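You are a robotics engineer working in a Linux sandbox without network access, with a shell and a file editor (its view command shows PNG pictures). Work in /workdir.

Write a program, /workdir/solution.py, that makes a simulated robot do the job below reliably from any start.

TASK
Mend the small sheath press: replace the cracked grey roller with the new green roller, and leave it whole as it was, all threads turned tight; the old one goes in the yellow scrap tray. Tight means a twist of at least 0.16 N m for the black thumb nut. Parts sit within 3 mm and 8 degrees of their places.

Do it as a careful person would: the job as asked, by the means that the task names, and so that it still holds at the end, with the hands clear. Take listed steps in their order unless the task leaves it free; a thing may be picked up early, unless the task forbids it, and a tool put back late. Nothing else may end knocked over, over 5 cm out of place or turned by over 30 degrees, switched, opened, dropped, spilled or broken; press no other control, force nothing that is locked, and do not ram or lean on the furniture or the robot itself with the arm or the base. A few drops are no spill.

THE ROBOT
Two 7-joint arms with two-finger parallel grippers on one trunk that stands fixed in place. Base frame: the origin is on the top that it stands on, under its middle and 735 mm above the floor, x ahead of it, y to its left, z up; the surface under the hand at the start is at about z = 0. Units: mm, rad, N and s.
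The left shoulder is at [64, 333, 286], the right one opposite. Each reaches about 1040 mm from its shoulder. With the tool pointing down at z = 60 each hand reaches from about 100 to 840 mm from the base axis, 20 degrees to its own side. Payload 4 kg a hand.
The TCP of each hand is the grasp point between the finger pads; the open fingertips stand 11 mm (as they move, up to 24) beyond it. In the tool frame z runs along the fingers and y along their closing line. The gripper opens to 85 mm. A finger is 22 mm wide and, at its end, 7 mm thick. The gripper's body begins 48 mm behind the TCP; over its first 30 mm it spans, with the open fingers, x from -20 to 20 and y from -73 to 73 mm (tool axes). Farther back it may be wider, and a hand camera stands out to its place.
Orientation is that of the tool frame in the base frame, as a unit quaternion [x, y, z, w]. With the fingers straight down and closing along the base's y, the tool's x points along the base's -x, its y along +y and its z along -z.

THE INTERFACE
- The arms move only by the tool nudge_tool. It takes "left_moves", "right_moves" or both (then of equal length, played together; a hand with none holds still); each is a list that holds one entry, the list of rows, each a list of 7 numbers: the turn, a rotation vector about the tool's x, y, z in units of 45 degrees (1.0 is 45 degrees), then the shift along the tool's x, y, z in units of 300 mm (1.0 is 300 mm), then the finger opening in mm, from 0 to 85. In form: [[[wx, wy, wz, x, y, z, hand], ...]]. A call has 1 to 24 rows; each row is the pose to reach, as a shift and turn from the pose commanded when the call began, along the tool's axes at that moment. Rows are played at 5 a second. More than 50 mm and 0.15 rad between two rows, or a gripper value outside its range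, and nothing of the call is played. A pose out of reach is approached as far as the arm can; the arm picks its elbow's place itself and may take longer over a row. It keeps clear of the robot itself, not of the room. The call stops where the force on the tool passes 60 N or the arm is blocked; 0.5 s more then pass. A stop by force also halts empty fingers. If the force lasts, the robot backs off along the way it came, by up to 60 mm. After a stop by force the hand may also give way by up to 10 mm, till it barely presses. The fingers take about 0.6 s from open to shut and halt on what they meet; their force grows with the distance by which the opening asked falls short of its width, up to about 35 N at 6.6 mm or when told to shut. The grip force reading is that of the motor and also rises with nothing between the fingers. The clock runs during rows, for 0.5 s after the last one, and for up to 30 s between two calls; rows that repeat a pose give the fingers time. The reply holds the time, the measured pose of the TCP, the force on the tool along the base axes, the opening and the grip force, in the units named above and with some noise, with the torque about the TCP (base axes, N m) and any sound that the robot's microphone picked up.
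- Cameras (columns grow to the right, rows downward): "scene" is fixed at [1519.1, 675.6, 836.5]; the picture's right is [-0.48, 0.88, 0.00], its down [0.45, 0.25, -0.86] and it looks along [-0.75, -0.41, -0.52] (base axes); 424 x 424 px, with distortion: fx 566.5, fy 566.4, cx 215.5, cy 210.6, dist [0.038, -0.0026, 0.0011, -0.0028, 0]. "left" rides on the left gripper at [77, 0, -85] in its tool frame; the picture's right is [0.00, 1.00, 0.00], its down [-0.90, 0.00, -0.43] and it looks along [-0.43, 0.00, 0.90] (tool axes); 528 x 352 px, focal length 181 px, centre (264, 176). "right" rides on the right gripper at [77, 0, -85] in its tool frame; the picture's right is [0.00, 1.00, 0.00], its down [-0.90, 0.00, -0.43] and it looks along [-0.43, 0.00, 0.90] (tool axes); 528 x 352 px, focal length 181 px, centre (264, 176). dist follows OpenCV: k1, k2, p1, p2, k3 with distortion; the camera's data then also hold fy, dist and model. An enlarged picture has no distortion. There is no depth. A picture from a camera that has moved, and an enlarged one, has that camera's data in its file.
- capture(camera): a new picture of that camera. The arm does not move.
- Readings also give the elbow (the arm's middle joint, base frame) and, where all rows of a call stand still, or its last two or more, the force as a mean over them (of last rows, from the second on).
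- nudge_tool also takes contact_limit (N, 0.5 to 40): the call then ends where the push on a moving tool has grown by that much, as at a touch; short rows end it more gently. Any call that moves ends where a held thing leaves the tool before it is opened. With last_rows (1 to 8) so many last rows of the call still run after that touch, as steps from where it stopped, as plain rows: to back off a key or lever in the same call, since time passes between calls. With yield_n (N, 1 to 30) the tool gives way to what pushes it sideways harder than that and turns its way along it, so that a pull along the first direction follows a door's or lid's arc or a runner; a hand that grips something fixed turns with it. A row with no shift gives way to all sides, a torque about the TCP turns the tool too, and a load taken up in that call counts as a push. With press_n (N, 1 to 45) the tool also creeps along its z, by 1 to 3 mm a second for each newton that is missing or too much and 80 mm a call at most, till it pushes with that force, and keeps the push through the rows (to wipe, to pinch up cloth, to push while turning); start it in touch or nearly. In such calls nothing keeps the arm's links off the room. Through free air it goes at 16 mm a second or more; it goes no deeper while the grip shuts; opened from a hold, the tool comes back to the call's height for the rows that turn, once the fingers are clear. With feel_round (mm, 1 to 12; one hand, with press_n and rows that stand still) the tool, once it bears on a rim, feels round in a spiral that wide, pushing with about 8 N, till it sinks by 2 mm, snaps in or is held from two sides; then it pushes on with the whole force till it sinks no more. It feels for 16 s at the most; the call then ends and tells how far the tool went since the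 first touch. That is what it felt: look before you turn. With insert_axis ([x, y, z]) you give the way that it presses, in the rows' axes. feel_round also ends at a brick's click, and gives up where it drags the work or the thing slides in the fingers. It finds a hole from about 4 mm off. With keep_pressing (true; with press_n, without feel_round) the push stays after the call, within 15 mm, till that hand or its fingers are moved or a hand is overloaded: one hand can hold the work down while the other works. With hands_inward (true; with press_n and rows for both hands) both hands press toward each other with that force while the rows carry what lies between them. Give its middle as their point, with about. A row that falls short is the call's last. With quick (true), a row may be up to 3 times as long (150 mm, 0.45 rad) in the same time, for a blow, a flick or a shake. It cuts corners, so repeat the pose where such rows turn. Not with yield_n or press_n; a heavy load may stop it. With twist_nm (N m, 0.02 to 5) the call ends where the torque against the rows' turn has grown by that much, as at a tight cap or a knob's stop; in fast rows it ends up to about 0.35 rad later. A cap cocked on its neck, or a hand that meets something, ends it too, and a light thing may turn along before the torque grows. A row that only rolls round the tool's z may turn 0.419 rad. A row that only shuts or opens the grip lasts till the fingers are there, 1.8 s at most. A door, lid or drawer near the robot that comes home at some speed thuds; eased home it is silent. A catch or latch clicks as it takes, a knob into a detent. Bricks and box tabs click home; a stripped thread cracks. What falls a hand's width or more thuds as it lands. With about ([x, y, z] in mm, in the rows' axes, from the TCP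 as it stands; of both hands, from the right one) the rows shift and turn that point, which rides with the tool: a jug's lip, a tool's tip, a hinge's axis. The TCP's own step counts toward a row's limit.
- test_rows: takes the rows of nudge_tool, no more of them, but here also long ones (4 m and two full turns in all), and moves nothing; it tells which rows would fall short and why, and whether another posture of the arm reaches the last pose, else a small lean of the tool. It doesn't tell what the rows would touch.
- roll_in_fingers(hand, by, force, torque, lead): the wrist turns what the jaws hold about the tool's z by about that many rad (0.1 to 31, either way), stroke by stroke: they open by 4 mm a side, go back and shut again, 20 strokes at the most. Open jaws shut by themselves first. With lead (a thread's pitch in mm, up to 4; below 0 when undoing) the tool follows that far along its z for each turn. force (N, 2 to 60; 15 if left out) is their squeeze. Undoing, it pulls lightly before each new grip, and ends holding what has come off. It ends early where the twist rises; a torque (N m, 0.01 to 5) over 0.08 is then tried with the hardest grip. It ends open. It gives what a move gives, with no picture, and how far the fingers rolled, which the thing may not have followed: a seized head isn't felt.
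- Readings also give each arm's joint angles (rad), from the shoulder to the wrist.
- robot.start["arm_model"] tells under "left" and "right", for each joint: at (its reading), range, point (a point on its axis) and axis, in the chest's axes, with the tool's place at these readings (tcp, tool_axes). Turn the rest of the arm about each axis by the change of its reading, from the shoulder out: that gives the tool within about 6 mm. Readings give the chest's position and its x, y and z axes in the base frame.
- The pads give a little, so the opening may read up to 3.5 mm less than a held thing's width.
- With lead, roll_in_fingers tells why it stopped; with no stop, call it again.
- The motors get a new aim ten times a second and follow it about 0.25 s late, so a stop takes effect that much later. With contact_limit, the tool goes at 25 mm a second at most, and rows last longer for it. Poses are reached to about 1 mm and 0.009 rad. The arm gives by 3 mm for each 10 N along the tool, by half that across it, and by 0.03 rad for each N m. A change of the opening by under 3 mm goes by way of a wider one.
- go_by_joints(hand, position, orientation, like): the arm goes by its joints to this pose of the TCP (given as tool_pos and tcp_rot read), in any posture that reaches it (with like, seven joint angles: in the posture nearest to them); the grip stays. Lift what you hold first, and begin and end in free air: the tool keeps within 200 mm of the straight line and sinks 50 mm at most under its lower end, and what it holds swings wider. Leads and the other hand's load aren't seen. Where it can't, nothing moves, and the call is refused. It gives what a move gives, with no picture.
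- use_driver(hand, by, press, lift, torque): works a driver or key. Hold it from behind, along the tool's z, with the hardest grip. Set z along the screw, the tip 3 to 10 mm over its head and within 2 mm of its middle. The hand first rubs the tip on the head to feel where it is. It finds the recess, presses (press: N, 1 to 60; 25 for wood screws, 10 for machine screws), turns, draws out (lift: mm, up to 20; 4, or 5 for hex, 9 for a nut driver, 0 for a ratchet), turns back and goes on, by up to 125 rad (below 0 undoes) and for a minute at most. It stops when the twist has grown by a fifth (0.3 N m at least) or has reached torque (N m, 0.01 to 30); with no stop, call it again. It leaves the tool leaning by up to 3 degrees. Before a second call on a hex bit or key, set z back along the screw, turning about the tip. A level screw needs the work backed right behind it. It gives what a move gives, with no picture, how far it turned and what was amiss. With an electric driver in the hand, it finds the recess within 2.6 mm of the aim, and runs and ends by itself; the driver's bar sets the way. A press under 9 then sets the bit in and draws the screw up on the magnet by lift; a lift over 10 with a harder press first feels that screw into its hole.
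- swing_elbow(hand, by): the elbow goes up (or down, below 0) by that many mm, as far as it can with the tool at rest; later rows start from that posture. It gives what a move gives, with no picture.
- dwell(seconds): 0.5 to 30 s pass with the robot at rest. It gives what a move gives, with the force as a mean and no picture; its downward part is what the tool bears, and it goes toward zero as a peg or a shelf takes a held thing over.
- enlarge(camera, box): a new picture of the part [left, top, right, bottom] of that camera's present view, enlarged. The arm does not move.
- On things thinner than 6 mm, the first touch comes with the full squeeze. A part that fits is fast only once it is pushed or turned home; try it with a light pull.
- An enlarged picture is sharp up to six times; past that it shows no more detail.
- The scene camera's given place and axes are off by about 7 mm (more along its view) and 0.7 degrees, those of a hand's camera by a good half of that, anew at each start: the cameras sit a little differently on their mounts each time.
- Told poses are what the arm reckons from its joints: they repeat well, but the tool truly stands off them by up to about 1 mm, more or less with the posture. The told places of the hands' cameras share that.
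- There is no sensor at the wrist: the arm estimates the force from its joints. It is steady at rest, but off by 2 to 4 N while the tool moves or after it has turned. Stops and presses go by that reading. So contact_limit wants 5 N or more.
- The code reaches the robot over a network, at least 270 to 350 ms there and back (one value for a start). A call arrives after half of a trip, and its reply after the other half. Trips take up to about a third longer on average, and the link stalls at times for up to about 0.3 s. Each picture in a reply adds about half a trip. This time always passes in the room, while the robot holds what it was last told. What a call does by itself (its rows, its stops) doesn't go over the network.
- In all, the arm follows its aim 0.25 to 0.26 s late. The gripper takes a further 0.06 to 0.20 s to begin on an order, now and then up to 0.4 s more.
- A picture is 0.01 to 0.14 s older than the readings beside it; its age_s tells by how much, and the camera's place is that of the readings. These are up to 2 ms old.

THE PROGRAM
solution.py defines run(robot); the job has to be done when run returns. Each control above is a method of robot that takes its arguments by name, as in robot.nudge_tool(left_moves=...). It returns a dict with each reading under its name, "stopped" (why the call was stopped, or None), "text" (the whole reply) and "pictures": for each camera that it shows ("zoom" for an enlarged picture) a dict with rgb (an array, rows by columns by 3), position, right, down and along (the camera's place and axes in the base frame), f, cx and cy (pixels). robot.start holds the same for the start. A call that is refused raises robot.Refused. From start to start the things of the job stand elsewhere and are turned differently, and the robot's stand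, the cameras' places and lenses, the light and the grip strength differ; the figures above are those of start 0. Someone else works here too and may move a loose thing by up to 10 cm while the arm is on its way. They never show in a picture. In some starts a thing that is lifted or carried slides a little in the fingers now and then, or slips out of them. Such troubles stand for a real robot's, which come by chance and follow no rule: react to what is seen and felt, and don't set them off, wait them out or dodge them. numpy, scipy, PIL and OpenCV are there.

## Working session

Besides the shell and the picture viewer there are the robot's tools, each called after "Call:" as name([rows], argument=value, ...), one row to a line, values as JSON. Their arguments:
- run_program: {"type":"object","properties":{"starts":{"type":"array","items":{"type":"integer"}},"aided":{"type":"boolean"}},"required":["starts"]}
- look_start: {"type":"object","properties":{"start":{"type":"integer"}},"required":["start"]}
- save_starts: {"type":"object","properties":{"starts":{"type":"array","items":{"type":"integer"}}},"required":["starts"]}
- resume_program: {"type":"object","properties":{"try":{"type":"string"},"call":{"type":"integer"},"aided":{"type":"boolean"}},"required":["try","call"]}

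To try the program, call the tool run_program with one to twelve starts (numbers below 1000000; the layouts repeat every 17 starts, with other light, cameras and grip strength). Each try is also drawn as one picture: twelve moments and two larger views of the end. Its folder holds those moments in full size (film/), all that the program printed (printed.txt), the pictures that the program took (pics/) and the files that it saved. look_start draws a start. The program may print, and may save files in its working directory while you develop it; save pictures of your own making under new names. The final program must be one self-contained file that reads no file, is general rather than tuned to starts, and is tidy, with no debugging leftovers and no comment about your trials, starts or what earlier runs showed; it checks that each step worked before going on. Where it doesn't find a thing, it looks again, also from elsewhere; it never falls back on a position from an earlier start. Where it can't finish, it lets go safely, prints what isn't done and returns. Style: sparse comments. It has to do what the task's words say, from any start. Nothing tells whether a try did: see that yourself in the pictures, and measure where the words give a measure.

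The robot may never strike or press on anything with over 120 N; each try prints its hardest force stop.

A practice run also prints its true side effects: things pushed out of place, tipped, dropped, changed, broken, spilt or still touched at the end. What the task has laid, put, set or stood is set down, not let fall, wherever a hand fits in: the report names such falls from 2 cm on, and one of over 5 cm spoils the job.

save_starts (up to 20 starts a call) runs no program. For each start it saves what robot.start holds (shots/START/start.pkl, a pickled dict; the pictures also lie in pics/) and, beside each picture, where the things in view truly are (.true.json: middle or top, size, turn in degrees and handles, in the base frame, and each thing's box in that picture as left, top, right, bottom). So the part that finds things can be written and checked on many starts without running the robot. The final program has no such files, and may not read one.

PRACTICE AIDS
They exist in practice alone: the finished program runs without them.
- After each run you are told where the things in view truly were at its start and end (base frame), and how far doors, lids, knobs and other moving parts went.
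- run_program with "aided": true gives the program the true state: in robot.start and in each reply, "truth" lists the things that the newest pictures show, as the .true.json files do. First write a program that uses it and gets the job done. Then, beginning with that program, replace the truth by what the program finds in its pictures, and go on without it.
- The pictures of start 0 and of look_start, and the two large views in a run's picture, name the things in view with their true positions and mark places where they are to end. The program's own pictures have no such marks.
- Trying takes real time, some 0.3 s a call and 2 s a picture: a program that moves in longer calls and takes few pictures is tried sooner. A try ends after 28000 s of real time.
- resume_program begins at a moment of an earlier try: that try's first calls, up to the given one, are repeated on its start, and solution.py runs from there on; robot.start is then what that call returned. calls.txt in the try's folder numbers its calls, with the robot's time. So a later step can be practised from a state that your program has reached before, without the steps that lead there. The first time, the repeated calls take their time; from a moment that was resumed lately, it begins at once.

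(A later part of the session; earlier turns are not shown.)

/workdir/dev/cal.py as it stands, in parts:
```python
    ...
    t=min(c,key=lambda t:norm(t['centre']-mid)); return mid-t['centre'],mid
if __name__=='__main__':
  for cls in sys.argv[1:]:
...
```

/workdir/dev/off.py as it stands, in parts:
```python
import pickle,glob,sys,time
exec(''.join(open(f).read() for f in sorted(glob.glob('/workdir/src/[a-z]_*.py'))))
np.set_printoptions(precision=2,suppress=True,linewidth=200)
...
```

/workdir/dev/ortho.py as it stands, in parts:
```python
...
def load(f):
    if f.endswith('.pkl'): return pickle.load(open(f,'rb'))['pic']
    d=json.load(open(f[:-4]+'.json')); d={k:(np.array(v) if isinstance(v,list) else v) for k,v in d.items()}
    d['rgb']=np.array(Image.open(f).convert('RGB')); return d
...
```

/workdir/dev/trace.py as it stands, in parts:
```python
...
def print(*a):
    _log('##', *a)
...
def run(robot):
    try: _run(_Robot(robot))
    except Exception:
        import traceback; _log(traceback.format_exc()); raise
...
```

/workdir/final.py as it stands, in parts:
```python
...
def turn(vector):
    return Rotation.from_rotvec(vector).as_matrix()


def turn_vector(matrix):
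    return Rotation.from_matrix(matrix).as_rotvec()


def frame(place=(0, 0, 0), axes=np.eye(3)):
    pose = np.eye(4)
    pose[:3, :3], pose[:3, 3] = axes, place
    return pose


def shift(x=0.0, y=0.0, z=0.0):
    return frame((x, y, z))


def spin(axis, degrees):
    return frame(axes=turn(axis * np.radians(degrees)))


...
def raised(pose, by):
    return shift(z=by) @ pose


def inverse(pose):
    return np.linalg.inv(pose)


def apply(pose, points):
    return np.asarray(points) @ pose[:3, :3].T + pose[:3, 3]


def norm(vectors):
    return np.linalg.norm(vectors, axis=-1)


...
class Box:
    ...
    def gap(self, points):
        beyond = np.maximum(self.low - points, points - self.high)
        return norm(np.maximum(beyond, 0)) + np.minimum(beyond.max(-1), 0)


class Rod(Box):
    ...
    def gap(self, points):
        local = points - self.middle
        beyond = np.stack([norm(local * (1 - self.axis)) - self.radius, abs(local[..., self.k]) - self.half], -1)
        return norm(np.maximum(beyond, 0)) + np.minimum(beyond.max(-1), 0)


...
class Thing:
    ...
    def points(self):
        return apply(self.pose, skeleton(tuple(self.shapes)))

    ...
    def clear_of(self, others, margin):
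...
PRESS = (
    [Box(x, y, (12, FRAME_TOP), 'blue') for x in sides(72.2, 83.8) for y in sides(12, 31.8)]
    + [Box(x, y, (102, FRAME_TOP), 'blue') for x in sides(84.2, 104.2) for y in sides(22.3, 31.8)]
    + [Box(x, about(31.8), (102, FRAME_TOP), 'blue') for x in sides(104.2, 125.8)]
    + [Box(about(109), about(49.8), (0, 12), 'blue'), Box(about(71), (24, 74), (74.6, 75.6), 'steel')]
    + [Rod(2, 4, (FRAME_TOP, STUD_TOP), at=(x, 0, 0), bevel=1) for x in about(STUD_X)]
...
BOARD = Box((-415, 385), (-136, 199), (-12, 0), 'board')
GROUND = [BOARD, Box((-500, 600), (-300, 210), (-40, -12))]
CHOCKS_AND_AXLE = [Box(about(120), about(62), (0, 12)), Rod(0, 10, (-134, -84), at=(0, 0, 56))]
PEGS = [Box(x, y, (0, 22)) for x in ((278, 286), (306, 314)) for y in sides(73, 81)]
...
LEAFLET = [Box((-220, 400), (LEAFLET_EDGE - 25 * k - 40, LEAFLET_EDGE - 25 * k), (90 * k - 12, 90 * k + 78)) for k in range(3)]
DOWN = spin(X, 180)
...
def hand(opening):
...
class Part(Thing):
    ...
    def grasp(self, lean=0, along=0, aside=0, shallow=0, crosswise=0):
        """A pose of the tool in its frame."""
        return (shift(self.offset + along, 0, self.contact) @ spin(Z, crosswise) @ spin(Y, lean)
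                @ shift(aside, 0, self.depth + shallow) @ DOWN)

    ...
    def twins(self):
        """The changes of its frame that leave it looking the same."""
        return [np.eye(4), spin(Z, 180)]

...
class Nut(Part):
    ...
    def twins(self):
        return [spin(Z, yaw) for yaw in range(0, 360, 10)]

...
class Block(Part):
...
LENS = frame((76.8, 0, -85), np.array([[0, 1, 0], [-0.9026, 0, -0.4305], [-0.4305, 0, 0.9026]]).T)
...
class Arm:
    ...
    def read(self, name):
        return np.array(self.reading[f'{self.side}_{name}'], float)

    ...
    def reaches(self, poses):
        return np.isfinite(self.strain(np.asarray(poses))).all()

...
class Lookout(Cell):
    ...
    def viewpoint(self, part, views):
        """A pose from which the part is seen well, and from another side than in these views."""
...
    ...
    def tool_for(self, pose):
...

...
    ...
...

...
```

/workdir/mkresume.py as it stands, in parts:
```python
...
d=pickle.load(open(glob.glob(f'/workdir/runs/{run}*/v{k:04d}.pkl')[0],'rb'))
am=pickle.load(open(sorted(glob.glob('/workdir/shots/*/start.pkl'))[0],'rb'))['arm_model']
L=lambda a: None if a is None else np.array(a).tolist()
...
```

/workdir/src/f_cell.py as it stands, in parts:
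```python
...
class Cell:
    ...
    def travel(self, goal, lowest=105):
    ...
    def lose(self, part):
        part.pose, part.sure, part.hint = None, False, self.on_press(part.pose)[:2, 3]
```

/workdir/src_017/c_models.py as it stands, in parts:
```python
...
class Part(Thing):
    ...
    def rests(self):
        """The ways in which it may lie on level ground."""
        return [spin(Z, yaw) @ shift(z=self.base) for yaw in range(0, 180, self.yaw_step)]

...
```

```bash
        if max((self.credit(trial, views) for trial in found), default=0) < SURE_MATCH:
            found += [trial for guise in part.guises() for trial in locate(views, guise, guise.attitudes(3), others, 5)]
        best = max(found, key=lambda trial: self.credit(trial, views))
        part.sure = self.credit(best, views) > GOOD_MATCH
        if part.sure:
            part.pose = max((best.pose @ twin for twin in part.twins()), key=lambda pose: pose[2, 2] - abs(pose[2, 1]))
            if isinstance(part, Block):
                self.check_spring(part, views)
        return part.sure

    def check_spring(self, block, views):
        """Sees whether the block still bears its spring."""
        spring = block.spring.at(block.pose @ block.spring_seat)
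        others = [other for other in self.others(block) if other is not block.spring] + [Thing(Block.bare, block.pose)]
        red = np.concatenate([view.sample(view.colour_map('red'), points) for view in views
                              for points in [view.surface(spring, others)[0]] if len(points)] + [np.ones(5)])
        block.shapes = Block.sprung if red.mean() > 0.4 else Block.bare
        if block.shapes is Block.sprung or block.spring.pose is None:
            block.spring.pose = spring.pose
            self.lose(block.spring)

    def places_near(self, point, step, others):
        """Places round the point, on the ground and on top of known things."""
        level = point + grid(step, 190, 190, 0)
        level = level[apply(inverse(self.press.pose), level)[:, 1] > LEAFLET_EDGE]
        heights = [((1 - thing.entry(point + 1e6 * Z, level).min(0)) * 1e6).clip(-20) for thing in [self.obstacles()[0], *others]]
        ground, top = heights[0], np.max(heights, axis=0)
        return np.concatenate([level + ground[:, None] * Z, (level + top[:, None] * Z)[top > ground]])

    def scan(self, part, point):
        """Searches the present view round the point for the part."""
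        view, others = self.look(), self.others(part)
        step = 5 if isinstance(part, Tray) else 3
        poses = [frame(point, self.press.pose[:3, :3]) @ pose for pose in part.level_poses()]
        shifts = self.places_near(point, step, others) - point
        shifts = view.likely(part.at(poses[0]), shifts[view.shown(part.at(poses[0]).middle + shifts, others)])
        sightings = []
        for pose in guesses([view], part, poses, shifts, step, [], 5, 12) if len(shifts) else []:
            trial = part.at(pose)
            zoom = self.look(padded(trial.points, 25))
            sightings.append((*zoom.refine(trial, trial.attitudes(), grid(2, 8, 8, 0), LOOSE, others), zoom))
            if sightings[-1][0] > SURE_MATCH:
                break
        try:
            for match, part.pose, zoom in sorted(sightings, key=lambda sighting: -sighting[0])[:3]:
                if match > FAIR_MATCH and self.survey(part, zoom):
                    break
        finally:
            part.pose = part.pose if part.sure else None
        return part.sure

    def seek(self, part):
        """Looks for the part, first where it was and then all over the board."""
        if not self.held:
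            self.arm.opening = 85
        if part.pose is not None:
            if self.survey(part):
                return
            self.lose(part)
        looks = [(part.hint, yaw) for yaw in (0, 80, -80)]
        looks += [(place, 0) for place in sorted(BOARD_LOOKS, key=lambda place: norm(np.subtract(place, part.hint)))]
        for place, yaw in looks:
            point = self.on_board(*place)
            pose = self.vantage(point, (220, 280, 170), yaw + 15 * CHANCE.normal() * bool(part.misses))
            if pose is not None:
                self.travel(pose, lowest=210)
                if self.scan(part, point):
                    return
        raise Trouble(f'the {part.name} was not found')
E
cat > src/h_handle.py <<'E'


class Handler(Lookout):
    """Picks things up and sets them down."""

    def fits(self, part, tool, width, room, margin=1.5):
        """Whether the hand, open by so much more than the width, can come to the tool's pose and shut on the part there."""
        obstacles = self.obstacles(part)
        way = [tool, tool @ shift(z=-15), tool @ shift(z=-35), hover(tool)]
        return (self.arm.reaches(way)
                and hand(round(width)).at(tool).clear_of(obstacles, 0.5)
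                and all(hand(round(width + room)).at(pose).clear_of(obstacles[1:], margin)
                        and hand(round(width + room)).at(pose).clear_of([part], 1) for pose in way))

    @staticmethod
    def levelled(part):
        """The part's pose, set upright about the place of the grip if it leans only a little."""
        if angle(part.pose[:3, 2], Z) > (3 if part.size[0] > 100 else 7):
            return part.pose
        return turn_about(apply(part.pose, part.contact * Z), np.cross(part.pose[:3, 2], Z)) @ part.pose

    def grasps_for(self, part, most_regrasps=9):
        """The twins of the part's frame and the numbers of the grasps that may suit it where it lies, best first."""
        twins = np.array(part.twins())
        tools = self.levelled(part) @ twins[:, None] @ part.grasps
        twin, grasp = np.nonzero((lean_of(tools) < MOST_LEAN) & (part.regrasps <= most_regrasps))
        tools = tools[twin, grasp]
        crank = Thing(CRANK_CIRCLE, self.press.pose).gap(tools[:, :3, 3] - 50 * tools[:, :3, 2])
        costs = part.costs[grasp] + self.awkward(tools) + 10 * abs(tools[:, 2, 1]) + (30 - crank).clip(0) / 10
        costs += min(part.misses, 4) * CHANCE.random(len(costs))
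        ground = min(part.points[:, 2].min() + 1, self.press.place[2])
        costs[lowest_of_hand(tools, part.width) < ground] = np.inf
        return [(twins[twin[k]], grasp[k]) for k in np.argsort(costs)[:np.isfinite(costs).sum()]]

    def plan_grasp(self, part):
        for (twin, grasp), room in itertools.product(self.grasps_for(part), (16, 8)):
            if self.fits(part, self.levelled(part) @ twin @ part.grasps[grasp], part.widths[grasp], room):
                return twin, part.grasps[grasp], part.widths[grasp], room
        raise Trouble(f'the {part.name} cannot be gripped where it lies')

    def approach(self, part):
        """Brings the open fingers round the part, and gives the grasp and the part's width there."""
        for _ in range(5):
            twin, grasp, width, room = self.plan_grasp(part)
            self.arm.opening = round(width + room)
            planned = self.levelled(part) @ twin @ grasp
            self.travel(hover(planned))
            if not self.track(part):
                self.seek(part)
                continue
            tool = self.levelled(part) @ twin @ grasp
            if norm(tool[:3, 3] - planned[:3, 3]) < 6 and self.fits(part, raised(tool, 1), width, room, 0.5):
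                part.pose = part.pose @ twin
                self.arm.move(tool @ shift(z=-35))
                if self.arm.probe(tool, 10) and norm(self.arm.pose[:3, 3] - tool[:3, 3]) > 3:
                    raise Trouble(f'the fingers met something at the {part.name}')
                return grasp, width
        raise Trouble(f'the {part.name} does not stay in its place')

    def pick(self, part):
        grasp, width = self.approach(part)
        self.arm.grip(0)
        if abs(self.arm.width - width + 0.5) > 3:
            raise Trouble(f'the fingers missed the {part.name}')
        self.take(part, grasp)

    def take(self, part, grasp):
        self.held, self.hold, self.girth = part, inverse(grasp), self.arm.width
        self.lift()
        self.insist_on_hold()

    def lift(self):
        """Lifts the held part clear: straight up if that way is free, or else back along the fingers."""
        arm, part = self.arm, self.held
        part.pose = arm.pose @ self.hold
        if self.over_press(part):
            goal = raised(arm.aim, max(part.mouth + 17 - self.on_press(part.pose)[2, 3], 20))
        else:
            goals = [self.lifted(raised(arm.aim, 35), 0), raised(arm.aim @ shift(z=-45), 8)]
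            goal = max(goals, key=lambda goal: all(self.free(pose, -2) for pose in arm.path(arm.aim, goal, 10)))
        for force in (12, 20, 25):
            stopped = arm.probe(goal, force, 5)
            self.check_grip()
            if not stopped:
                return
        raise Trouble(f'the {part.name} is stuck')

    def measure_hold(self):
        """Measures how the part sits in the fingers, and tells whether that could be seen."""
        part = self.held
        points = part.at(self.arm.pose @ self.hold).points
        views = [self.look(padded(points, 8))]
        ahead = apply(inverse(self.arm.pose), points)[:, 0]
        if ahead.max() > 50:
            views.append(self.look(padded(points[ahead > min(ahead.max(), 105) - 35], 8)))
        tool, closing = views[0].tool, abs(self.hold[1, :3])
        slack = np.r_[3 - 2.6 * closing, 0.7 + 4.3 * closing] * (np.array(part.slack) > 0)
        for reach, leans, enough in ((4, [0], 0.65), (16, range(-60, 61, 5), GOOD_MATCH)):
            poses = [tool @ turn_about(part.depth * Z, np.radians(lean) * Y) @ self.hold for lean in leans]
            match, pose = views[0].refine(part, poses, grid(2, reach, 0, reach) @ tool[:3, :3].T, slack, [])
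            if match > enough:
                part.pose = pose
                fit(views, [part], [slack], [], 1.5)
                self.hold = inverse(tool) @ part.pose
                return True
        return False

    def insist_on_hold(self):
        if not self.measure_hold():
            raise Trouble(f'the {self.held.name} does not sit in the fingers as it should')

    def tool_for(self, pose):
        return pose @ inverse(self.hold)

    def footprint(self, pose):
        """Points of the board's top, in the press's frame, that the held part and the fingers need."""
        tips = apply(self.tool_for(pose), [[0, side * (self.girth / 2 + 14), 20] for side in (-1, 1)])
        points = apply(inverse(self.press.pose), np.r_[self.held.at(pose).points, tips])[:, :2]
        centre, size, yaw = cv2.minAreaRect(np.float32(points))
        return apply(shift(*centre) @ spin(Z, yaw), grid(4, *np.add(size, 16) / 2, 0))

    def looks_bare(self, pose, view):
        points = apply(self.press.pose, self.footprint(pose))
        points = points[view.shown(points, self.obstacles()[1:])]
        return not len(points) or np.mean(view.sample(view.colour_map('board'), points) < 0.2) < 0.06

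    def room_at(self, pose):
        """Whether the held part can be set down so, leaving room to grip it better than now and to grip its neighbours."""
        part, tool = self.held.at(pose), self.tool_for(pose)
        loose = self.obstacles(part, wary=True)[1:]
        hands = [hand(round(other.width + 16)).at(other.pose @ other.grasp()) for other in self.others(part)[1:]
                 if other.seat is not None and angle(other.pose[:3, 2], Z) < 10 and not self.over_press(other)]
        if not (part.clear_of(loose, 10) and part.clear_of(hands, 5) and self.arm.reaches(hover(tool))
                and hand(round(self.girth + 16)).at(tool).clear_of(loose, 7) and BOARD.gap(self.footprint(pose)).max() < 0.1):
            return False
        grasps = self.grasps_for(part, part.quarter_turns(pose))[:8]
        tools = [(pose @ twin @ part.grasps[grasp], part.widths[grasp]) for twin, grasp in grasps]
        return any(self.arm.strain(tool) < 2 and self.fits(part, raised(tool, 1), width, 16, 7) for tool, width in tools)

    def free_spot(self, views):
        """A pose on the board for the held part, as nearly upright as the grip allows."""
        part, spots = self.held, grid(15, 600, 350)
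        spots = part.spot + spots[np.argsort(norm(spots))]
        spots = spots[BOARD.gap(np.c_[spots, -np.ones(len(spots))]) < 0]
        yaws = np.array([spin(Z, yaw) for yaw in range(0, 360, 15)])
        for rest in part.rests:
            low = lowest_of_hand(self.tool_for(rest), self.girth)
            if lean_of(self.tool_for(rest)) > MOST_LEAN + 5 or low < -4:
                continue
            for x, y in spots:
                poses = self.press.pose @ shift(x, y, max(0.5 - low, 0)) @ yaws @ rest
                tools = self.tool_for(poses)
                costs = np.where(self.arm.strain(tools) < 2, self.awkward(tools), np.inf)
                tries = 1 if part.suits_fitting(inverse(self.hold)) else 8
                for best in np.argsort(costs)[:min(tries, np.isfinite(costs).sum())]:
                    if self.room_at(poses[best]) and all(self.looks_bare(poses[best], view) for view in views):
                        return poses[best]
        raise Trouble(f'there is no room for the {part.name}')

    def park(self):
        """Sets the held part down on a bare place of the board."""
        views = []
        for _ in range(4):
            pose = self.free_spot(views)
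            self.travel(hover(self.tool_for(pose)))
            views.append(self.look())
            if self.looks_bare(pose, views[-1]):
                break
        self.set_down(pose)

    def set_down(self, pose):
        self.travel(raised(self.tool_for(pose), 20))
        self.insist_on_hold()
        tool = self.tool_for(pose)
        self.arm.move(raised(tool, 8))
        if self.lower(raised(tool, -1.5)) > 6:
            self.unknown_things.append(self.held.at(pose))
            raise Trouble(f'the {self.held.name} met something on its way down')
        self.let_go()

    def put_down_by_feel(self):
        """Sets down what the fingers hold, however it hangs, on the most open place of the board."""
        spots = apply(self.press.pose, grid(20, 220, 130, 0) + [0, 0, 30])
        gaps = np.min([thing.gap(spots) for thing in self.obstacles(self.held, wary=True)[1:]], axis=0)
        tools = np.array([frame(spot + 110 * Z, self.facing) for spot in spots])
        self.travel(tools[np.argmax(gaps - 20 * self.arm.strain(tools))], lowest=270)
        self.lower(raised(self.arm.aim, -120))
        self.let_go()

    def lower(self, tool):
        """Goes gently down to the pose, and tells by how much the tool stays above it."""
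        for _ in range(4):
            before = self.arm.pose[2, 3]
            met = self.arm.probe(tool, 9, 3)
            self.check_grip()
            if not met or before - self.arm.pose[2, 3] < 0.7:
                break
        return self.arm.pose[2, 3] - tool[2, 3]

    def let_go(self):
        part, self.held = self.held, None
        part.pose, part.sure = self.arm.pose @ self.hold, False
        self.arm.grip(min(self.girth + 12, 85))
        self.back_off()
        if angle(part.pose[:3, 2], Z) < 7 and not self.over_press(part):
            self.track(part)

    def back_off(self):
        clear = self.lifted(hover(self.arm.aim), 0)
        self.arm.probe(self.arm.aim @ shift(z=-25), 15, 5)
        self.arm.move(clear)

    def recover(self):
        """Empties the hand safely, lifts it clear and puts the arm's joints in order."""
        if self.held:
            self.check_grip()
            if not self.free(self.arm.aim, 12):
                self.lift()
            part = self.held
            if part.misses % 3 and self.measure_hold():
                self.park()
            else:
                self.put_down_by_feel()
            part.sure = False
        elif not self.free(self.arm.aim, 15):
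            self.arm.grip(min(max(self.arm.width, self.arm.opening) + 6, 85))
            self.back_off()
        self.travel(self.lifted(self.arm.aim, 300))
        if self.arm.read('joint angles')[5] < 0 or abs(self.arm.read('joint angles')[4]) > 1.5:
            self.arm.go_by_joints(FIRST_LOOKS[0])
E
cat > src/i_job.py <<'E'


TIGHT = 0.3
AIMS = ((0, 0), (1.2, 0), (-1.2, 0), (0, 1.2), (0, -1.2))
MOST_STEPS, MOST_TROUBLES = 250, 30


class Repair(Handler):
    """Chooses each next step from how the parts are seen to lie, so that it also puts mishaps right."""

    def __init__(self, robot):
        super().__init__(robot)
        self.nuts = [Nut('near nut', shift(-STUD_X, 0, 170.3), (-185, 150)), Nut('far nut', shift(STUD_X, 0, 170.3), (-140, 150))]
        self.bar = Bar('top bar', shift(z=157), (115, 155))
        self.blocks = [Block('near', shift(-SLOT_X, 0, 105.8), (-95, 150)), Block('far', shift(SLOT_X, 0, 105.8), (-50, 150))]
        self.old, self.new = Roller('grey', shift(z=96), (225, 20)), Roller('green', shift(z=96), (225, 20), BOARD_LOOKS[0])
        self.tray = Tray('scrap tray', hint=BOARD_LOOKS[3])
        self.laid_in_tray = self.inspected = False

    @property
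    def loose_springs(self):
        return [block.spring for block in self.blocks if block.shapes is Block.bare]

    @property
    def parts(self):
        return [*self.nuts, self.bar, *self.blocks, *self.loose_springs, self.new, self.tray, self.old]

    def height_off_seat(self, part):
        return (inverse(part.seat) @ self.on_press(part.pose))[2, 3]

    def seated(self, part):
        if part.pose is None or isinstance(part, Spring) or isinstance(part, Nut) and not part.threaded:
            return False
        pose = inverse(part.seat) @ self.on_press(part.pose)
        lean = 0 if isinstance(part, Roller) else angle(pose[:3, 2], Z)
        skew = 0 if isinstance(part, Nut) else min(angle(pose[:3, 0], X), angle(pose[:3, 0], -X))
        highest = 10 if isinstance(part, Nut) and not part.tight else 2
        return norm(pose[:2, 3]) < 2.6 and -2.5 < pose[2, 3] < highest and max(lean, skew) < 6.5

    def scrapped(self):
        if self.old.pose is None or self.tray.pose is None or self.held is self.old:
            return False
        inside = (abs(apply(inverse(self.tray.pose), self.old.points)).max(0) < (95, 110, 50)).all()
        return inside and (self.laid_in_tray or self.old.misses > 4)

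    def next_step(self):
        """The name, action and part of the next step, or None if the job is done."""
        for part in self.parts:
            if not part.sure:
                return 'looking for', self.seek, part
        layers = [[self.new], self.blocks, self.loose_springs, [self.bar], self.nuts]
        for level, layer in enumerate(layers):
            wanted = [part for part in layer if not self.seated(part)]
            covering = [part for upper in layers[:level:-1] for part in upper if self.over_press(part)]
            if wanted and covering:
                return 'taking off', self.take_off, covering[0]
            if wanted and self.scrapped():
                return 'fitting', self.mount, max(wanted, key=self.over_press)
            if not self.scrapped():
                return 'scrapping', self.scrap, self.old
        for nut in self.nuts:
            if self.height_off_seat(nut) > 3:
                return 'running down', self.run_down, nut
        for nut in self.nuts:
            if not nut.tight:
                return 'tightening', self.tighten, nut
        return None

    def pick(self, part):
        on_stud = isinstance(part, Nut) and part.threaded
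        if on_stud:
            self.unscrew(part)
        else:
            super().pick(part)

    def take_off(self, part):
        self.pick(part)
        self.park()

    def over_nut(self, nut):
        """Centres the open fingers on the nut at their present height."""
        self.arm.opening = 44
        self.arm.move(frame(nut.place * [1, 1, 0] + self.arm.pose[2, 3] * Z, self.facing), 10)

    def unscrew(self, nut):
        nut.misses = 0
        self.approach(nut)
        nut.tight = False
        for _ in range(4):
            if 'come off' in self.arm.roll(by=-31, lead=-nut.pitch, force=30):
                nut.threaded = False
                return self.take(nut, nut.grasp())
            self.over_nut(nut)
        raise Trouble(f'the {nut.name} does not come off')

    def scrap(self, roller):
        self.laid_in_tray = False
        self.pick(roller)
        for _ in range(4):
            before, pose = self.tray.place, self.place_in_tray()
            if pose is None:
                return self.park()
            self.travel(raised(self.tool_for(pose), 110))
            if not self.track(self.tray):
                self.seek(self.tray)
            if norm(self.tray.place - before) < 6:
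                self.set_down(pose)
                self.laid_in_tray = True
                return
        raise Trouble('the scrap tray does not stay in its place')

    def place_in_tray(self):
        choices = list(itertools.product(range(0, 360, 90), range(-60, 61, 15), range(-40, 41, 10)))
        poses = np.array([self.tray.pose @ spin(Z, yaw) @ shift(0, aside, self.tray.floor) @ self.old.rests[0] @ spin(X, roll)
                          for yaw, aside, roll in choices])
        costs = self.awkward(self.tool_for(poses)) + [abs(aside) / 30 + (yaw % 180 == 0) for yaw, aside, _ in choices]
        for pose in poses[np.argsort(costs)[:np.isfinite(costs).sum()]]:
            tool = self.tool_for(pose)
            if self.arm.reaches(raised(tool, 110)) and self.fits(self.old.at(pose), tool, self.girth, 12, 6):
                return pose
        return None

    def mount(self, part):
        if isinstance(part, Spring):
            block = next(block for block in self.blocks if block.spring is part)
            part.seat = self.on_press(block.pose) @ block.spring_seat
        self.pick(part)
        for aim in AIMS:
            way = self.tools_in(part, self.press.pose)
            if not (part.suits_fitting(inverse(self.hold)) and self.fits(part.at(way[-1] @ self.hold), raised(way[-1], 2), self.girth, 12)):
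                return self.park()
            if self.insert(part, way[0], aim):
                for block in self.blocks:
                    block.sure &= part not in (self.bar, block.spring)
                return self.let_go()
            self.lift()
        raise Trouble(f'the {part.name} does not go in')

    def tools_in(self, part, press):
        """The tool's poses on the held part's way into its seat."""
        way = press @ part.seat @ np.array([pose for pose, _ in part.way_in()])
        return min((self.tool_for(way @ twin) for twin in Part.twins(part)), key=lambda tools: self.awkward(tools[-1]))

    def insert(self, part, start, aim):
        self.travel(raised(start, 12))
        self.insist_on_hold()
        press = self.sight_press(part.seat[0, 3] or self.on_press(self.arm.pose)[0, 0])
        way = self.tools_in(part, press @ shift(*aim))
        self.arm.home_in(way[0])
        self.check_grip()
        if any(self.lower(tool) > stuck for tool, (_, stuck) in zip(way[1:], part.way_in()[1:])):
            return False
        if isinstance(part, Nut):
            part.threaded = self.start_thread()
            return part.threaded
        return True

    def start_thread(self):
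        """Turns the held nut on, lightly pressed, and tells whether the thread then holds it against a light pull."""
        arm = self.arm
        centre = apply(arm.aim, self.hold[:3, 3])
        pressed = raised(arm.aim, arm.pose[2, 3] - 2.5 - arm.aim[2, 3])
        arm.play([turn_about(centre, -np.radians(turned) * Z) @ pressed for turned in np.arange(0, 113, 7.5)])
        level = arm.pose[2, 3]
        rest = raised(arm.aim, level - arm.aim[2, 3])
        arm.play([rest, raised(rest, 2), raised(rest, 4)])
        self.check_grip()
        caught = arm.pose[2, 3] - level < 2
        if caught:
            arm.play([rest])
        return caught

    def screw(self, nut, by, **settings):
        """Turns the nut on, and gives the reason why the turning ended early, if it did."""
        nut.misses = 0
        self.approach(nut)
        start, stop = self.arm.pose[2, 3], ''
        calls = int(by // 16.5) + 1
        for _ in range(calls):
            stop = stop or self.arm.roll(by=by / calls, lead=nut.pitch, **settings)
            self.over_nut(nut)
        nut.pose = raised(nut.pose, max(self.arm.pose[2, 3] - start, -self.height_off_seat(nut)))
        nut.sure = False
        self.back_off()
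        return stop

    def run_down(self, nut):
        height = self.height_off_seat(nut)
        self.screw(nut, 2 * np.pi * (height - 1) / nut.pitch)
        self.seek(nut)
        if self.height_off_seat(nut) > max(height - 1.5, 3):
            self.unscrew(nut)
            raise Trouble(f'the {nut.name} does not run down')

    def tighten(self, nut):
        nut.tight = 'torque asked for' in self.screw(nut, 32, torque=TIGHT)
        if not nut.tight:
            raise Trouble(f'the {nut.name} does not get tight')

    def work(self):
        troubles, upset = 0, False
        for _ in range(MOST_STEPS):
            part = self.held
            try:
                if upset:
                    self.recover()
                    upset = False
                step = self.next_step()
                if step is None and self.inspected:
                    return
                if step is None:
                    self.inspect()
                    continue
                name, action, part = step
                print(f'{name} the {part.name}')
                self.inspected &= action == self.seek
                action(part)
            except (Trouble, self.robot.Refused) as trouble:
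                print(' ', trouble)
                troubles, upset = troubles + 1, True
                if part:
                    part.sure, part.misses = False, part.misses + 1
                if troubles == MOST_TROUBLES:
                    return

    def inspect(self):
        """Has every part looked at anew."""
        self.inspected = True
        for part in self.parts:
            part.sure = False

    def finish(self):
        """Leaves the hand empty and clear."""
        for last_resort in (False, True):
            try:
                if last_resort and self.held:
                    self.lower(raised(self.arm.aim, -300))
                    self.let_go()
                return self.recover()
            except (Trouble, self.robot.Refused) as trouble:
                print(' ', trouble)

    def undone(self):
        wanted = (self.new, *self.blocks, *self.loose_springs, self.bar, *self.nuts)
        return ([f'the {part.name} is not in its place' for part in wanted if not self.seated(part)]
                + [f'the {nut.name} is not tight' for nut in self.nuts if not nut.tight]
                + ['the grey roller is not in the tray'] * (not self.scrapped()))

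    def run(self):
        try:
            self.get_ready([*self.nuts, self.bar, *self.blocks, self.old])
        except (Trouble, self.robot.Refused) as trouble:
            print(f'Nothing is done: {trouble}')
            return
        for nut in self.nuts:
            nut.threaded = True
        self.work()
        self.finish()
        print('Not done: ' + '; '.join(self.undone()) if self.undone() else 'The press is mended.')


def run(robot):
    Repair(robot).run()
E
cat > dev/trace.py <<'E'


# ---- development tracing ----
import pickle as _pk, time as _time, builtins as _bi
np.set_printoptions(precision=1, suppress=True, linewidth=250)
_S = dict(t=0, n=0, truth=[], job=None, f=None, cr=[])
def _log(*a):
    if _S['f'] is None: _S['f'] = open('log.txt', 'w')
    _bi.print(f"{_S['t']:7.1f}", *a, file=_S['f'], flush=True)
def print(*a):
    _log('##', *a)
    if str(a[0]).startswith((' ', 'Not', 'The')) : _bi.print(int(_S['t']), *[str(x)[:70] for x in a])
def _e(P):
    if P is None: return None
    import warnings; warnings.simplefilter('ignore')
    return np.r_[P[:3, 3], Rotation.from_matrix(P[:3, :3]).as_euler('ZYX', degrees=True)]
def _truth(part):
    key = {'Nut': 'nut', 'Bar': 'bar', 'Block': 'block', 'Spring': 'spring', 'Tray': 'tray'}.get(type(part).__name__) or part.name
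    c = [t for t in _S['truth'] if key in t['name'] and 'centre' in t and 'goal' not in t['name']]
    if not c or part.pose is None: return ''
    mid = apply(part.pose, [0, 0, {'block': 21.2, 'tray': 15}.get(key, 0)])
    t = min(c, key=lambda t: norm(t['centre'] - mid))
    return f"true {t['centre']} {t['yaw']} tilt {t['tilt']} ({angle(part.pose[:3, 2], Z):.0f}) err {mid - t['centre']}"
class _Robot:
    def __init__(s, r): s.r = r; s.start = r.start; s.Refused = r.Refused; s.k = 0
    def __getattr__(s, name):
        def call(**kw):
            r = getattr(s.r, name)(**kw); s.k += 1
            if 'pictures' in r and r['pictures']:
                _S['truth'] = r.get('truth') or []
                job = _S['job']; pic = dict(list(r['pictures'].values())[0])
                pic['rgb'] = cv2.imencode('.png', pic['rgb'])[1]
                _S['n'] = s.k
                _pk.dump(dict(pic=pic, w=job.arm.width, truth=_S['truth'], mount=View.mount, white=View.white, press=job.press and job.press.pose,
                              parts={p.name: p.pose for p in job.parts}, held=job.held and job.held.name, hold=job.hold,
                              threaded=[n.threaded for n in job.nuts], tight=[n.tight for n in job.nuts], laid=job.laid_in_tray,
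                              bare=[b.shapes is Block.bare for b in job.blocks], hints={p.name: p.hint for p in job.parts}), open(f'v{s.k:04d}.pkl', 'wb'))
            elif 'clock' in r:
                _S['t'] = r['clock']
                R = Rotation.from_quat(r['left_tcp_rot']).as_matrix()
                extra = [l[:260] for l in r['text'].split('\n') if not l.startswith(('right_', 'left_', 'chest', 'clock', 'left joint', 'right joint', 'stopped in', 'left joints'))]
                opts = {k: v for k, v in kw.items() if 'moves' not in k and k not in ('hand', 'like', 'position', 'orientation')}
                rows = kw.get('left_moves', [[]])[0]
                _log(f'  {s.k}', name[:5], len(rows), opts or '', _e(frame(r['left_tool_pos'], R @ DOWN[:3, :3])), 'F', r['left_ft_force'], 'w', r['left_grip_width'], 'q', np.array(r['left_joint angles'])[[0, 2, 4, 5, 6]],
                     ('CONTACT' if "row's line" in (r['stopped'] or '') else (r['stopped'] or '')[:300]), *extra)
            return r
        return call
def _wrap(cls, name, after):
    f = getattr(cls, name)
    def g(self, *a, **k):
        t = _time.process_time()
        out = f(self, *a, **k)
        after(self, a, out, _time.process_time() - t)
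        return out
    setattr(cls, name, g)
def _surveyed(s, a, o, t):
    cr, _S['cr'] = _S['cr'], []
    _log('survey', _S['n'], a[0].name, o, sorted(set(cr))[::-1][:3], 'bare' * (a[0].shapes is Block.bare), _e(a[0].pose), _truth(a[0]), round(t, 1))
_wrap(View, 'refine', lambda s, a, o, t: _S.update(m=round(o[0], 2)))
_wrap(Lookout, 'credit', lambda s, a, o, t: _S['cr'].append(round(float(o), 2)))
_wrap(Lookout, 'survey', _surveyed)
_wrap(Lookout, 'track', lambda s, a, o, t: _log('track', _S['n'], a[0].name, _S['m'], _e(a[0].pose), _truth(a[0])))
_wrap(Handler, 'measure_hold', lambda s, a, o, t: _log('hold', _S['n'], s.held.name, _S['m'], _e(DOWN @ s.hold), _truth(s.held)))
_wrap(Lookout, 'scan', lambda s, a, o, t: _log('scan', a[0].name, o, round(t, 1)))
_wrap(Handler, 'plan_grasp', lambda s, a, o, t: _log('plan', _e(o[0])[3:], _e(o[1] @ DOWN), o[2:], round(t, 1)))
_wrap(Lookout, 'find_press', lambda s, a, o, t: _log('find_press', o, _S.get('m'), s.press and _e(s.press.pose), round(t, 1)))
_wrap(Lookout, 'measure_press', lambda s, a, o, t: _log('press', _e(s.press.pose), 'mount', _e(View.mount), View.white))
_wrap(Handler, 'free_spot', lambda s, a, o, t: _log('spot', _e(s.on_press(o)), round(t, 1)))
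_wrap(Lookout, 'sight_press', lambda s, a, o, t: _log('seat', _S['n'], s.on_press(o)[:3, 3]))
_init = Cell.__init__
def _init2(s, *a): _init(s, *a); _S['job'] = s
Cell.__init__ = _init2
_run = run
def run(robot):
    try: _run(_Robot(robot))
    except Exception:
        import traceback; _log(traceback.format_exc()); raise
    _log('cpu', _time.process_time())
E
./build.sh && python3 - <<'E'
exec(open('/workdir/dev/off.py').read())
t=time.time(); j=Repair(None); print(time.time()-t)
for p in j.parts+[j.blocks[0].spring]:
    print(p.name,len(p.grasps),np.bincount(p.regrasps),[round(r[2,3],1) for r in p.rests], p.size, show(p.grasps[p.costs.argmin()]@DOWN))
E
```

```text
1603 final.py
0.30229640007019043
near nut 1080 [ 75 110 545  22 328] [np.float64(8.0), np.float64(14.6), np.float64(14.6), np.float64(8.0)] [29.2 29.2 16. ] [ 0.   0.  18.5  0.   0.  -0. ]
far nut 1080 [ 75 110 545  22 328] [np.float64(8.0), np.float64(14.6), np.float64(14.6), np.float64(8.0)] [29.2 29.2 16. ] [ 0.   0.  18.5  0.   0.  -0. ]
top bar 126 [42 28  0  0 56] [np.float64(4.9)] [264.   26.    9.8] [22.   0.  20.8  0.   0.  -0. ]
near block 1464 [ 60 456 687   0 261] [np.float64(0.0), np.float64(11.3), np.float64(11.3), np.float64(15.8), np.float64(15.8)] [22.6 31.6 46. ] [ 0.   0.  38.2  0.   0.  -0. ]
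far block 1464 [ 60 456 687   0 261] [np.float64(0.0), np.float64(11.3), np.float64(11.3), np.float64(15.8), np.float64(15.8)] [22.6 31.6 46. ] [ 0.   0.  38.2  0.   0.  -0. ]
green roller 399 [273 126] [np.float64(19.9)] [167.   39.8  39.8] [ 0.  0. 14.  0.  0. -0.]
scrap tray 1 [1] [np.float64(0.0)] [190. 220.  30.] [ 0.  0.  0.  0.  0. -0.]
grey roller 399 [273 126] [np.float64(19.9)] [167.   39.8  39.8] [ 0.  0. 14.  0.  0. -0.]
near spring 555 [ 75 114 201   0 165] [np.float64(10.0), np.float64(10.8), np.float64(10.8)] [21.6 21.6 20. ] [ 0.  0. 17.  0.  0. -0.]
```

```bash
cd /workdir && cat > dev/mock.py <<'E'
# Kinematic mock: true poses stand in for vision; random slips land parts in random rests.
import sys,pickle,glob,time
exec(''.join(open(f).read() for f in sorted(glob.glob('/workdir/src/[a-z]_*.py'))))
np.set_printoptions(precision=1,suppress=True,linewidth=200)
import warnings; warnings.simplefilter('ignore')
def show(P): return np.r_[P[:3,3],Rotation.from_matrix(P[:3,:3]).as_euler('ZYX',degrees=True)]
START=pickle.load(open(sorted(glob.glob('/workdir/shots/*/start.pkl'))[0],'rb'))
PP=shift(580,179,12)
class Mock:
    class Refused(Exception): pass
    start=START
    def __init__(s,seed,slip):
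        s.rng=np.random.default_rng(seed); s.pose=frame((560,200,380))@DOWN; s.w=85; s.held=None; s.slip=slip; s.calls=0; s.drops=[]
    def reading(s,stop=None):
        r=dict(START); r.update({'left_tool_pos':s.pose[:3,3].copy(),'left_tcp_rot':Rotation.from_matrix(s.pose[:3,:3]).as_quat(),'left_grip_width':s.w,
            'left_joint angles':[0,0,0,1,0,1,-np.arctan2(s.pose[1,0],s.pose[0,0])],'stopped':stop,'text':'','left_ft_force':[0,0,0]})
        return r
    def drop(s):
        p=s.held; s.held=None; s.w=0
        at=s.true[p.name][:3,3]
        def land(p,at,sd):
            for k in range(500):
                xy=at[:2]+s.rng.normal(0,sd+k/10,2)
                rest=p.rests[s.rng.integers(len(p.rests))]
                z=12 if BOARD.gap(np.array([*(xy-PP[:2,3]),-1]))<0 else 0
                pose=shift(*xy,z)@spin(Z,s.rng.uniform(0,360))@rest
                th=p.at(pose); loc=apply(inverse(PP),th.points)
                if loc[:,1].max()>205 or loc[:,1].min()<-148: continue
                if isinstance(p,Roller) and (abs(apply(inverse(s.true['scrap tray']),th.points)).max(0)[:2]<(91,106)).all(): pose=raised(pose,4.1); th=p.at(pose)
                obs=[Thing(x,PP) for x in (PRESS,CHOCKS_AND_AXLE,PEGS)]+[q.at(s.true[q.name]) for q in s.job.parts if q is not p and q.name in s.true]
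                if th.clear_of(obs,0.01) and BOARD.gap(loc).min()>-0.1:
                    s.true[p.name]=pose; s.drops.append(p.name); print('   DROP',p.name,show(inverse(PP)@pose)); return
        land(p,at,25)
        if isinstance(p,Block) and p.name not in s.bare and s.rng.random()<.7:
            s.bare.add(p.name); land(p.spring,at,40)
    def nudge_tool(s,left_moves,contact_limit=None):
        s.calls+=1
        rows=np.array(left_moves[0]); base=s.pose; last=np.zeros(6)
        assert len(rows)<=24
        for r in rows:
            v=np.r_[r[:3]*np.pi/4,r[3:6]*300]
            assert norm(v[3:]-last[3:])<=50.01 and norm(turn_vector(turn(last[:3]).T@turn(v[:3])))<=0.15,(v,last)
            assert 0<=r[6]<=85
            last=v; new=base@frame(v[3:],turn(v[:3]))
            if s.held:
                p=s.held; th=p.at(new@s.hold); loc=inverse(PP)@th.pose
                if isinstance(p,Nut) and abs(abs(loc[0,3])-115)<2 and abs(loc[1,3])<2 and loc[2,3]<178: 
                    if norm(v[:3])>.5: s.stuck=True
                if getattr(s,'stuck',False) and r[6]==0: new[2,3]=min(new[2,3],s.pose[2,3])
                if contact_limit and th.points[:,2].min()<11.9 and new[2,3]<s.pose[2,3]:
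                    s.pose=raised(new,12-th.points[:,2].min()); s.true[p.name]=s.pose@s.hold; return s.reading("row's line")
                way=norm(new[:3,3]-s.pose[:3,3])
                s.true[p.name]=new@s.hold
                if way>10 and s.rng.random()<s.slip*way/350:
                    s.pose=new; s.drop(); return s.reading('the held thing left the tool')
            s.pose=new
            if not s.job.arm.reaches(new): print('   !! out of reach',show(new))
            h=hand(round(s.w)).at(new)
            obs=[Thing(x,PP) for x in (GROUND,PRESS,LEAFLET)]+[q.at(s.true[q.name]) for q in s.job.parts if q.name in s.true and q is not s.held and q is not s.job.held]
            if not h.clear_of(obs,-2): print('   !! hand collides',show(inverse(PP)@new@DOWN),[getattr(o,'name','fixed') for o in obs if not h.clear_of([o],-2)])
        o=rows[-1][6]
        if o==0 and not s.held:
            near=[q for q in s.job.parts if q.name in s.true and not isinstance(q,Tray) and q.at(s.true[q.name]).gap(apply(s.pose,[[0,0,17]]))[0]<8]
            if near:
                p=min(near,key=lambda q:q.at(s.true[q.name]).gap(apply(s.pose,[[0,0,17]]))[0]); s.held=p; s.hold=inverse(s.pose)@s.true[p.name]
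                s.w=p.thickness if isinstance(p,Block) and abs(s.hold[1,0])>.7 else p.width
            else: s.w=0
        elif o>0:
            if s.held and isinstance(s.held,Spring) and s.true[s.held.name][2,3]>120:
                s.bare.discard(s.held.name.replace('spring','block')); del s.true[s.held.name]
            s.held=None; s.w=o; s.stuck=False
        return s.reading()
    def roll_in_fingers(s,hand,by,lead,force=15,torque=None):
        p=min(s.job.nuts,key=lambda q:norm(s.true[q.name][:3,3]-s.pose[:3,3])); z=s.true[p.name][2,3]-12
        dz=np.clip(z-by/2/np.pi*1.25,170.3,177.7)-z
        s.pose=raised(s.pose,dz); s.true[p.name]=raised(s.true[p.name],dz)
        if by<0 and z+dz>177.6:
            s.held=p; s.w=p.width; s.hold=inverse(p.grasp()); return s.reading('come off, still held')
        return s.reading('torque asked for' if z+dz<170.31 else None)
    def go_by_joints(s,position,orientation,**k):
        s.pose=frame(position,Rotation.from_quat(orientation).as_matrix()); return s.reading()
def trial(seed,slip):
    r=Mock(seed,slip); j=r.job=Repair(r); rng=r.rng; r.bare=set()
    j.arm=Arm(r,'left',r.reading()); j.press=Thing(PRESS,PP); j.facing=DOWN[:3,:3]
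    r.true={p.name:PP@p.seat for p in j.parts if p.seat is not None}
    r.true['scrap tray']=shift(265+rng.uniform(-60,30)*(rng.random()<.3),168+rng.uniform(-50,80)*(rng.random()<.3),12)
    while True:
        r.true['green roller']=g=shift(rng.uniform(797,973),rng.uniform(132,275),32)@spin(Z,rng.uniform(0,360))
        if j.new.at(g).clear_of([Thing(PRESS+PEGS+CHOCKS_AND_AXLE,PP)],3): break
    print('green',show(g),'tray',show(r.true['scrap tray']))
    def ready(fitted):
        for p in fitted: p.pose,p.sure=r.true[p.name],True
    def near(p,d): return p.name in r.true and norm(p.pose[:3,3]-r.true[p.name][:3,3])<d
    def tidy(p):
        p.pose=max((r.true[p.name]@t for t in p.twins()),key=lambda q:q[2,2]-abs(q[2,1])); p.sure=True
        if isinstance(p,Block):
            p.shapes=Block.bare if p.name in r.bare else Block.sprung
            if p.shapes is Block.sprung or p.spring.pose is None: p.spring.pose=p.pose; j.lose(p.spring)
    def track(p):
        p.sure=near(p,8)
        if p.sure: p.pose=min((r.true[p.name]@t for t in p.twins()),key=lambda q:abs(q-p.pose)[:3,:3].sum())
        return p.sure
    class V: pass
    def survey(p,first=None):
        views=[]
        for k in range(2):
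            j.travel(j.viewpoint(p,views)); v=V(); v.eye=(r.pose@LENS)[:3,3]; views.append(v)
        p.sure=near(p,25)
        if p.sure: tidy(p)
        return p.sure
    def scan(p,point):
        if abs(r.true[p.name][:2,3]-point[:2]).max()<190: p.pose=r.true[p.name]; return survey(p)
    def hold():
        j.held.pose=r.pose@j.hold; return True
    j.get_ready=ready; j.track=track; j.survey=survey; j.scan=scan; j.measure_hold=hold; j.look=lambda *a:None; j.looks_bare=lambda *a:True; j.sight_press=lambda x:PP
    for name in ('plan_grasp','free_spot'):
        def wrap(f=getattr(j,name),name=name):
            def g(*a):
                t=time.time(); o=f(*a)
                print('    ',name,(show(o[1]@DOWN),show(a[0].pose@o[0]@o[1]@DOWN)) if name=='plan_grasp' else (show(inverse(PP)@o),show(j.tool_for(o)@DOWN)),round(time.time()-t,1)); return o
            return g
        setattr(j,name,wrap())
    t=time.time(); j.run(); print('RESULT',seed,not j.undone(),r.drops,r.calls,round(time.time()-t))
if __name__=='__main__':
    for seed in range(int(sys.argv[1]),int(sys.argv[2])): trial(seed,float(sys.argv[3]))
E
timeout 500 python3 dev/mock.py 0 1 0 2>&1 | cut -c1-200 | sed 's/array//g; s/  */ /g' | head -90
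```

```text
green [940.6 132.4 32. -51.3 0. 0. ] tray [262.3 123.3 12. 0. 0. 0. ]
looking for the green roller
looking for the scrap tray
taking off the near nut
 plan_grasp (([ 0. , 0. , 18.5, 0. , 0. , -0. ]), ([465. , 179. , 200.8, 0. , 0. , -0. ])) 0.1
 free_spot (([-185., 150., 8., 0., 0., 0.]), ([395. , 329. , 38.5, 0. , 0. , -0. ])) 0.0
taking off the far nut
 plan_grasp (([ 0. , 0. , 18.5, 0. , 0. , -0. ]), ([695. , 179. , 200.8, 0. , 0. , -0. ])) 0.0
 free_spot (([-140., 150., 8., 0., 0., 0.]), ([440. , 329. , 38.5, 0. , 0. , -0. ])) 0.0
taking off the top bar
 plan_grasp (([22. , 0. , 20.8, 0. , 0. , -0. ]), ([602. , 179. , 189.8, 0. , 0. , -0. ])) 0.0
 free_spot (([115. , 155. , 4.9, 0. , 0. , 0. ]), ([717. , 334. , 37.7, 0. , 0. , -0. ])) 0.0
taking off the near block
 plan_grasp (([ 0. , 0. , 38.2, 0. , 0. , -0. ]), ([502., 179., 156., 0., 0., -0.])) 0.0
 free_spot (([-95., 150., 0., 0., 0., 0.]), ([485. , 329. , 50.2, 0. , 0. , -0. ])) 0.0
taking off the far block
 plan_grasp (([ 0. , 0. , 38.2, 0. , 0. , -0. ]), ([658., 179., 156., 0., 0., -0.])) 0.0
 free_spot (([-50., 150., 0., 0., 0., 0.]), ([530. , 329. , 50.2, 0. , 0. , -0. ])) 0.0
scrapping the grey roller
 plan_grasp (([ 0., 0., 14., 0., 0., -0.]), ([580., 179., 122., 0., 0., -0.])) 0.1
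fitting the green roller
 plan_grasp (([-22. , 0. , 12.1, 0. , -30. , -0. ]), ([923.5, 146.9, 43.3, -63. , -27.8, 23.9])) 0.1
looking for the green roller
fitting the near block
 plan_grasp (([ 0. , 0. , 38.2, 0. , 0. , -0. ]), ([485. , 329. , 50.2, 0. , 0. , -0. ])) 0.0
looking for the near block
fitting the far block
 plan_grasp (([ 0. , 0. , 38.2, 0. , 0. , -0. ]), ([530. , 329. , 50.2, 0. , 0. , -0. ])) 0.0
looking for the far block
fitting the top bar
 plan_grasp (([22. , 0. , 20.8, 0. , 0. , -0. ]), ([717. , 334. , 37.7, 0. , 0. , -0. ])) 0.0
looking for the top bar
looking for the near block
looking for the far block
fitting the near nut
 plan_grasp (([ 0. , 0. , 18.5, 0. , 0. , -0. ]), ([395. , 329. , 38.5, 0. , 0. , -0. ])) 0.0
looking for the near nut
fitting the far nut
 plan_grasp (([ 0. , 0. , 18.5, 0. , 0. , -0. ]), ([440. , 329. , 38.5, 0. , 0. , -0. ])) 0.0
looking for the far nut
tightening the near nut
 plan_grasp (([ 0. , 0. , 18.5, 0. , 0. , -0. ]), ([465. , 179. , 199.6, -2.5, 0. , -0. ])) 0.0
looking for the near nut
tightening the far nut
 plan_grasp (([ 0. , 0. , 18.5, 0. , 0. , -0. ]), ([695. , 179. , 200.3, -2.5, 0. , -0. ])) 0.0
looking for the far nut
looking for the near nut
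looking for the far nut
looking for the top bar
looking for the near block
looking for the far block
looking for the green roller
looking for the scrap tray
looking for the grey roller
The press is mended.
RESULT 0 True [] 238 10
```

```bash
cd /workdir && (timeout 1500 python3 dev/mock.py 1 25 0.14 > /tmp/mock1.txt 2>&1 &) ; sleep 100; grep -E "RESULT|!!|^  [a-z]|Error|Not" /tmp/mock1.txt | cut -c1-200 | head -50
```

```text
  the grey roller has slipped out
RESULT 1 True ['grey roller'] 248 9
  the grey roller has slipped out
  the far block has slipped out
RESULT 2 True ['grey roller', 'far block', 'far spring'] 320 13
  the far nut has slipped out
  the grey roller has slipped out
  the far nut has slipped out
  the far nut has slipped out
RESULT 3 True ['far nut', 'grey roller', 'far nut', 'far nut'] 293 11
  there is no room for the green roller
  there is no room for the green roller
  there is no room for the green roller
  the green roller has slipped out
```

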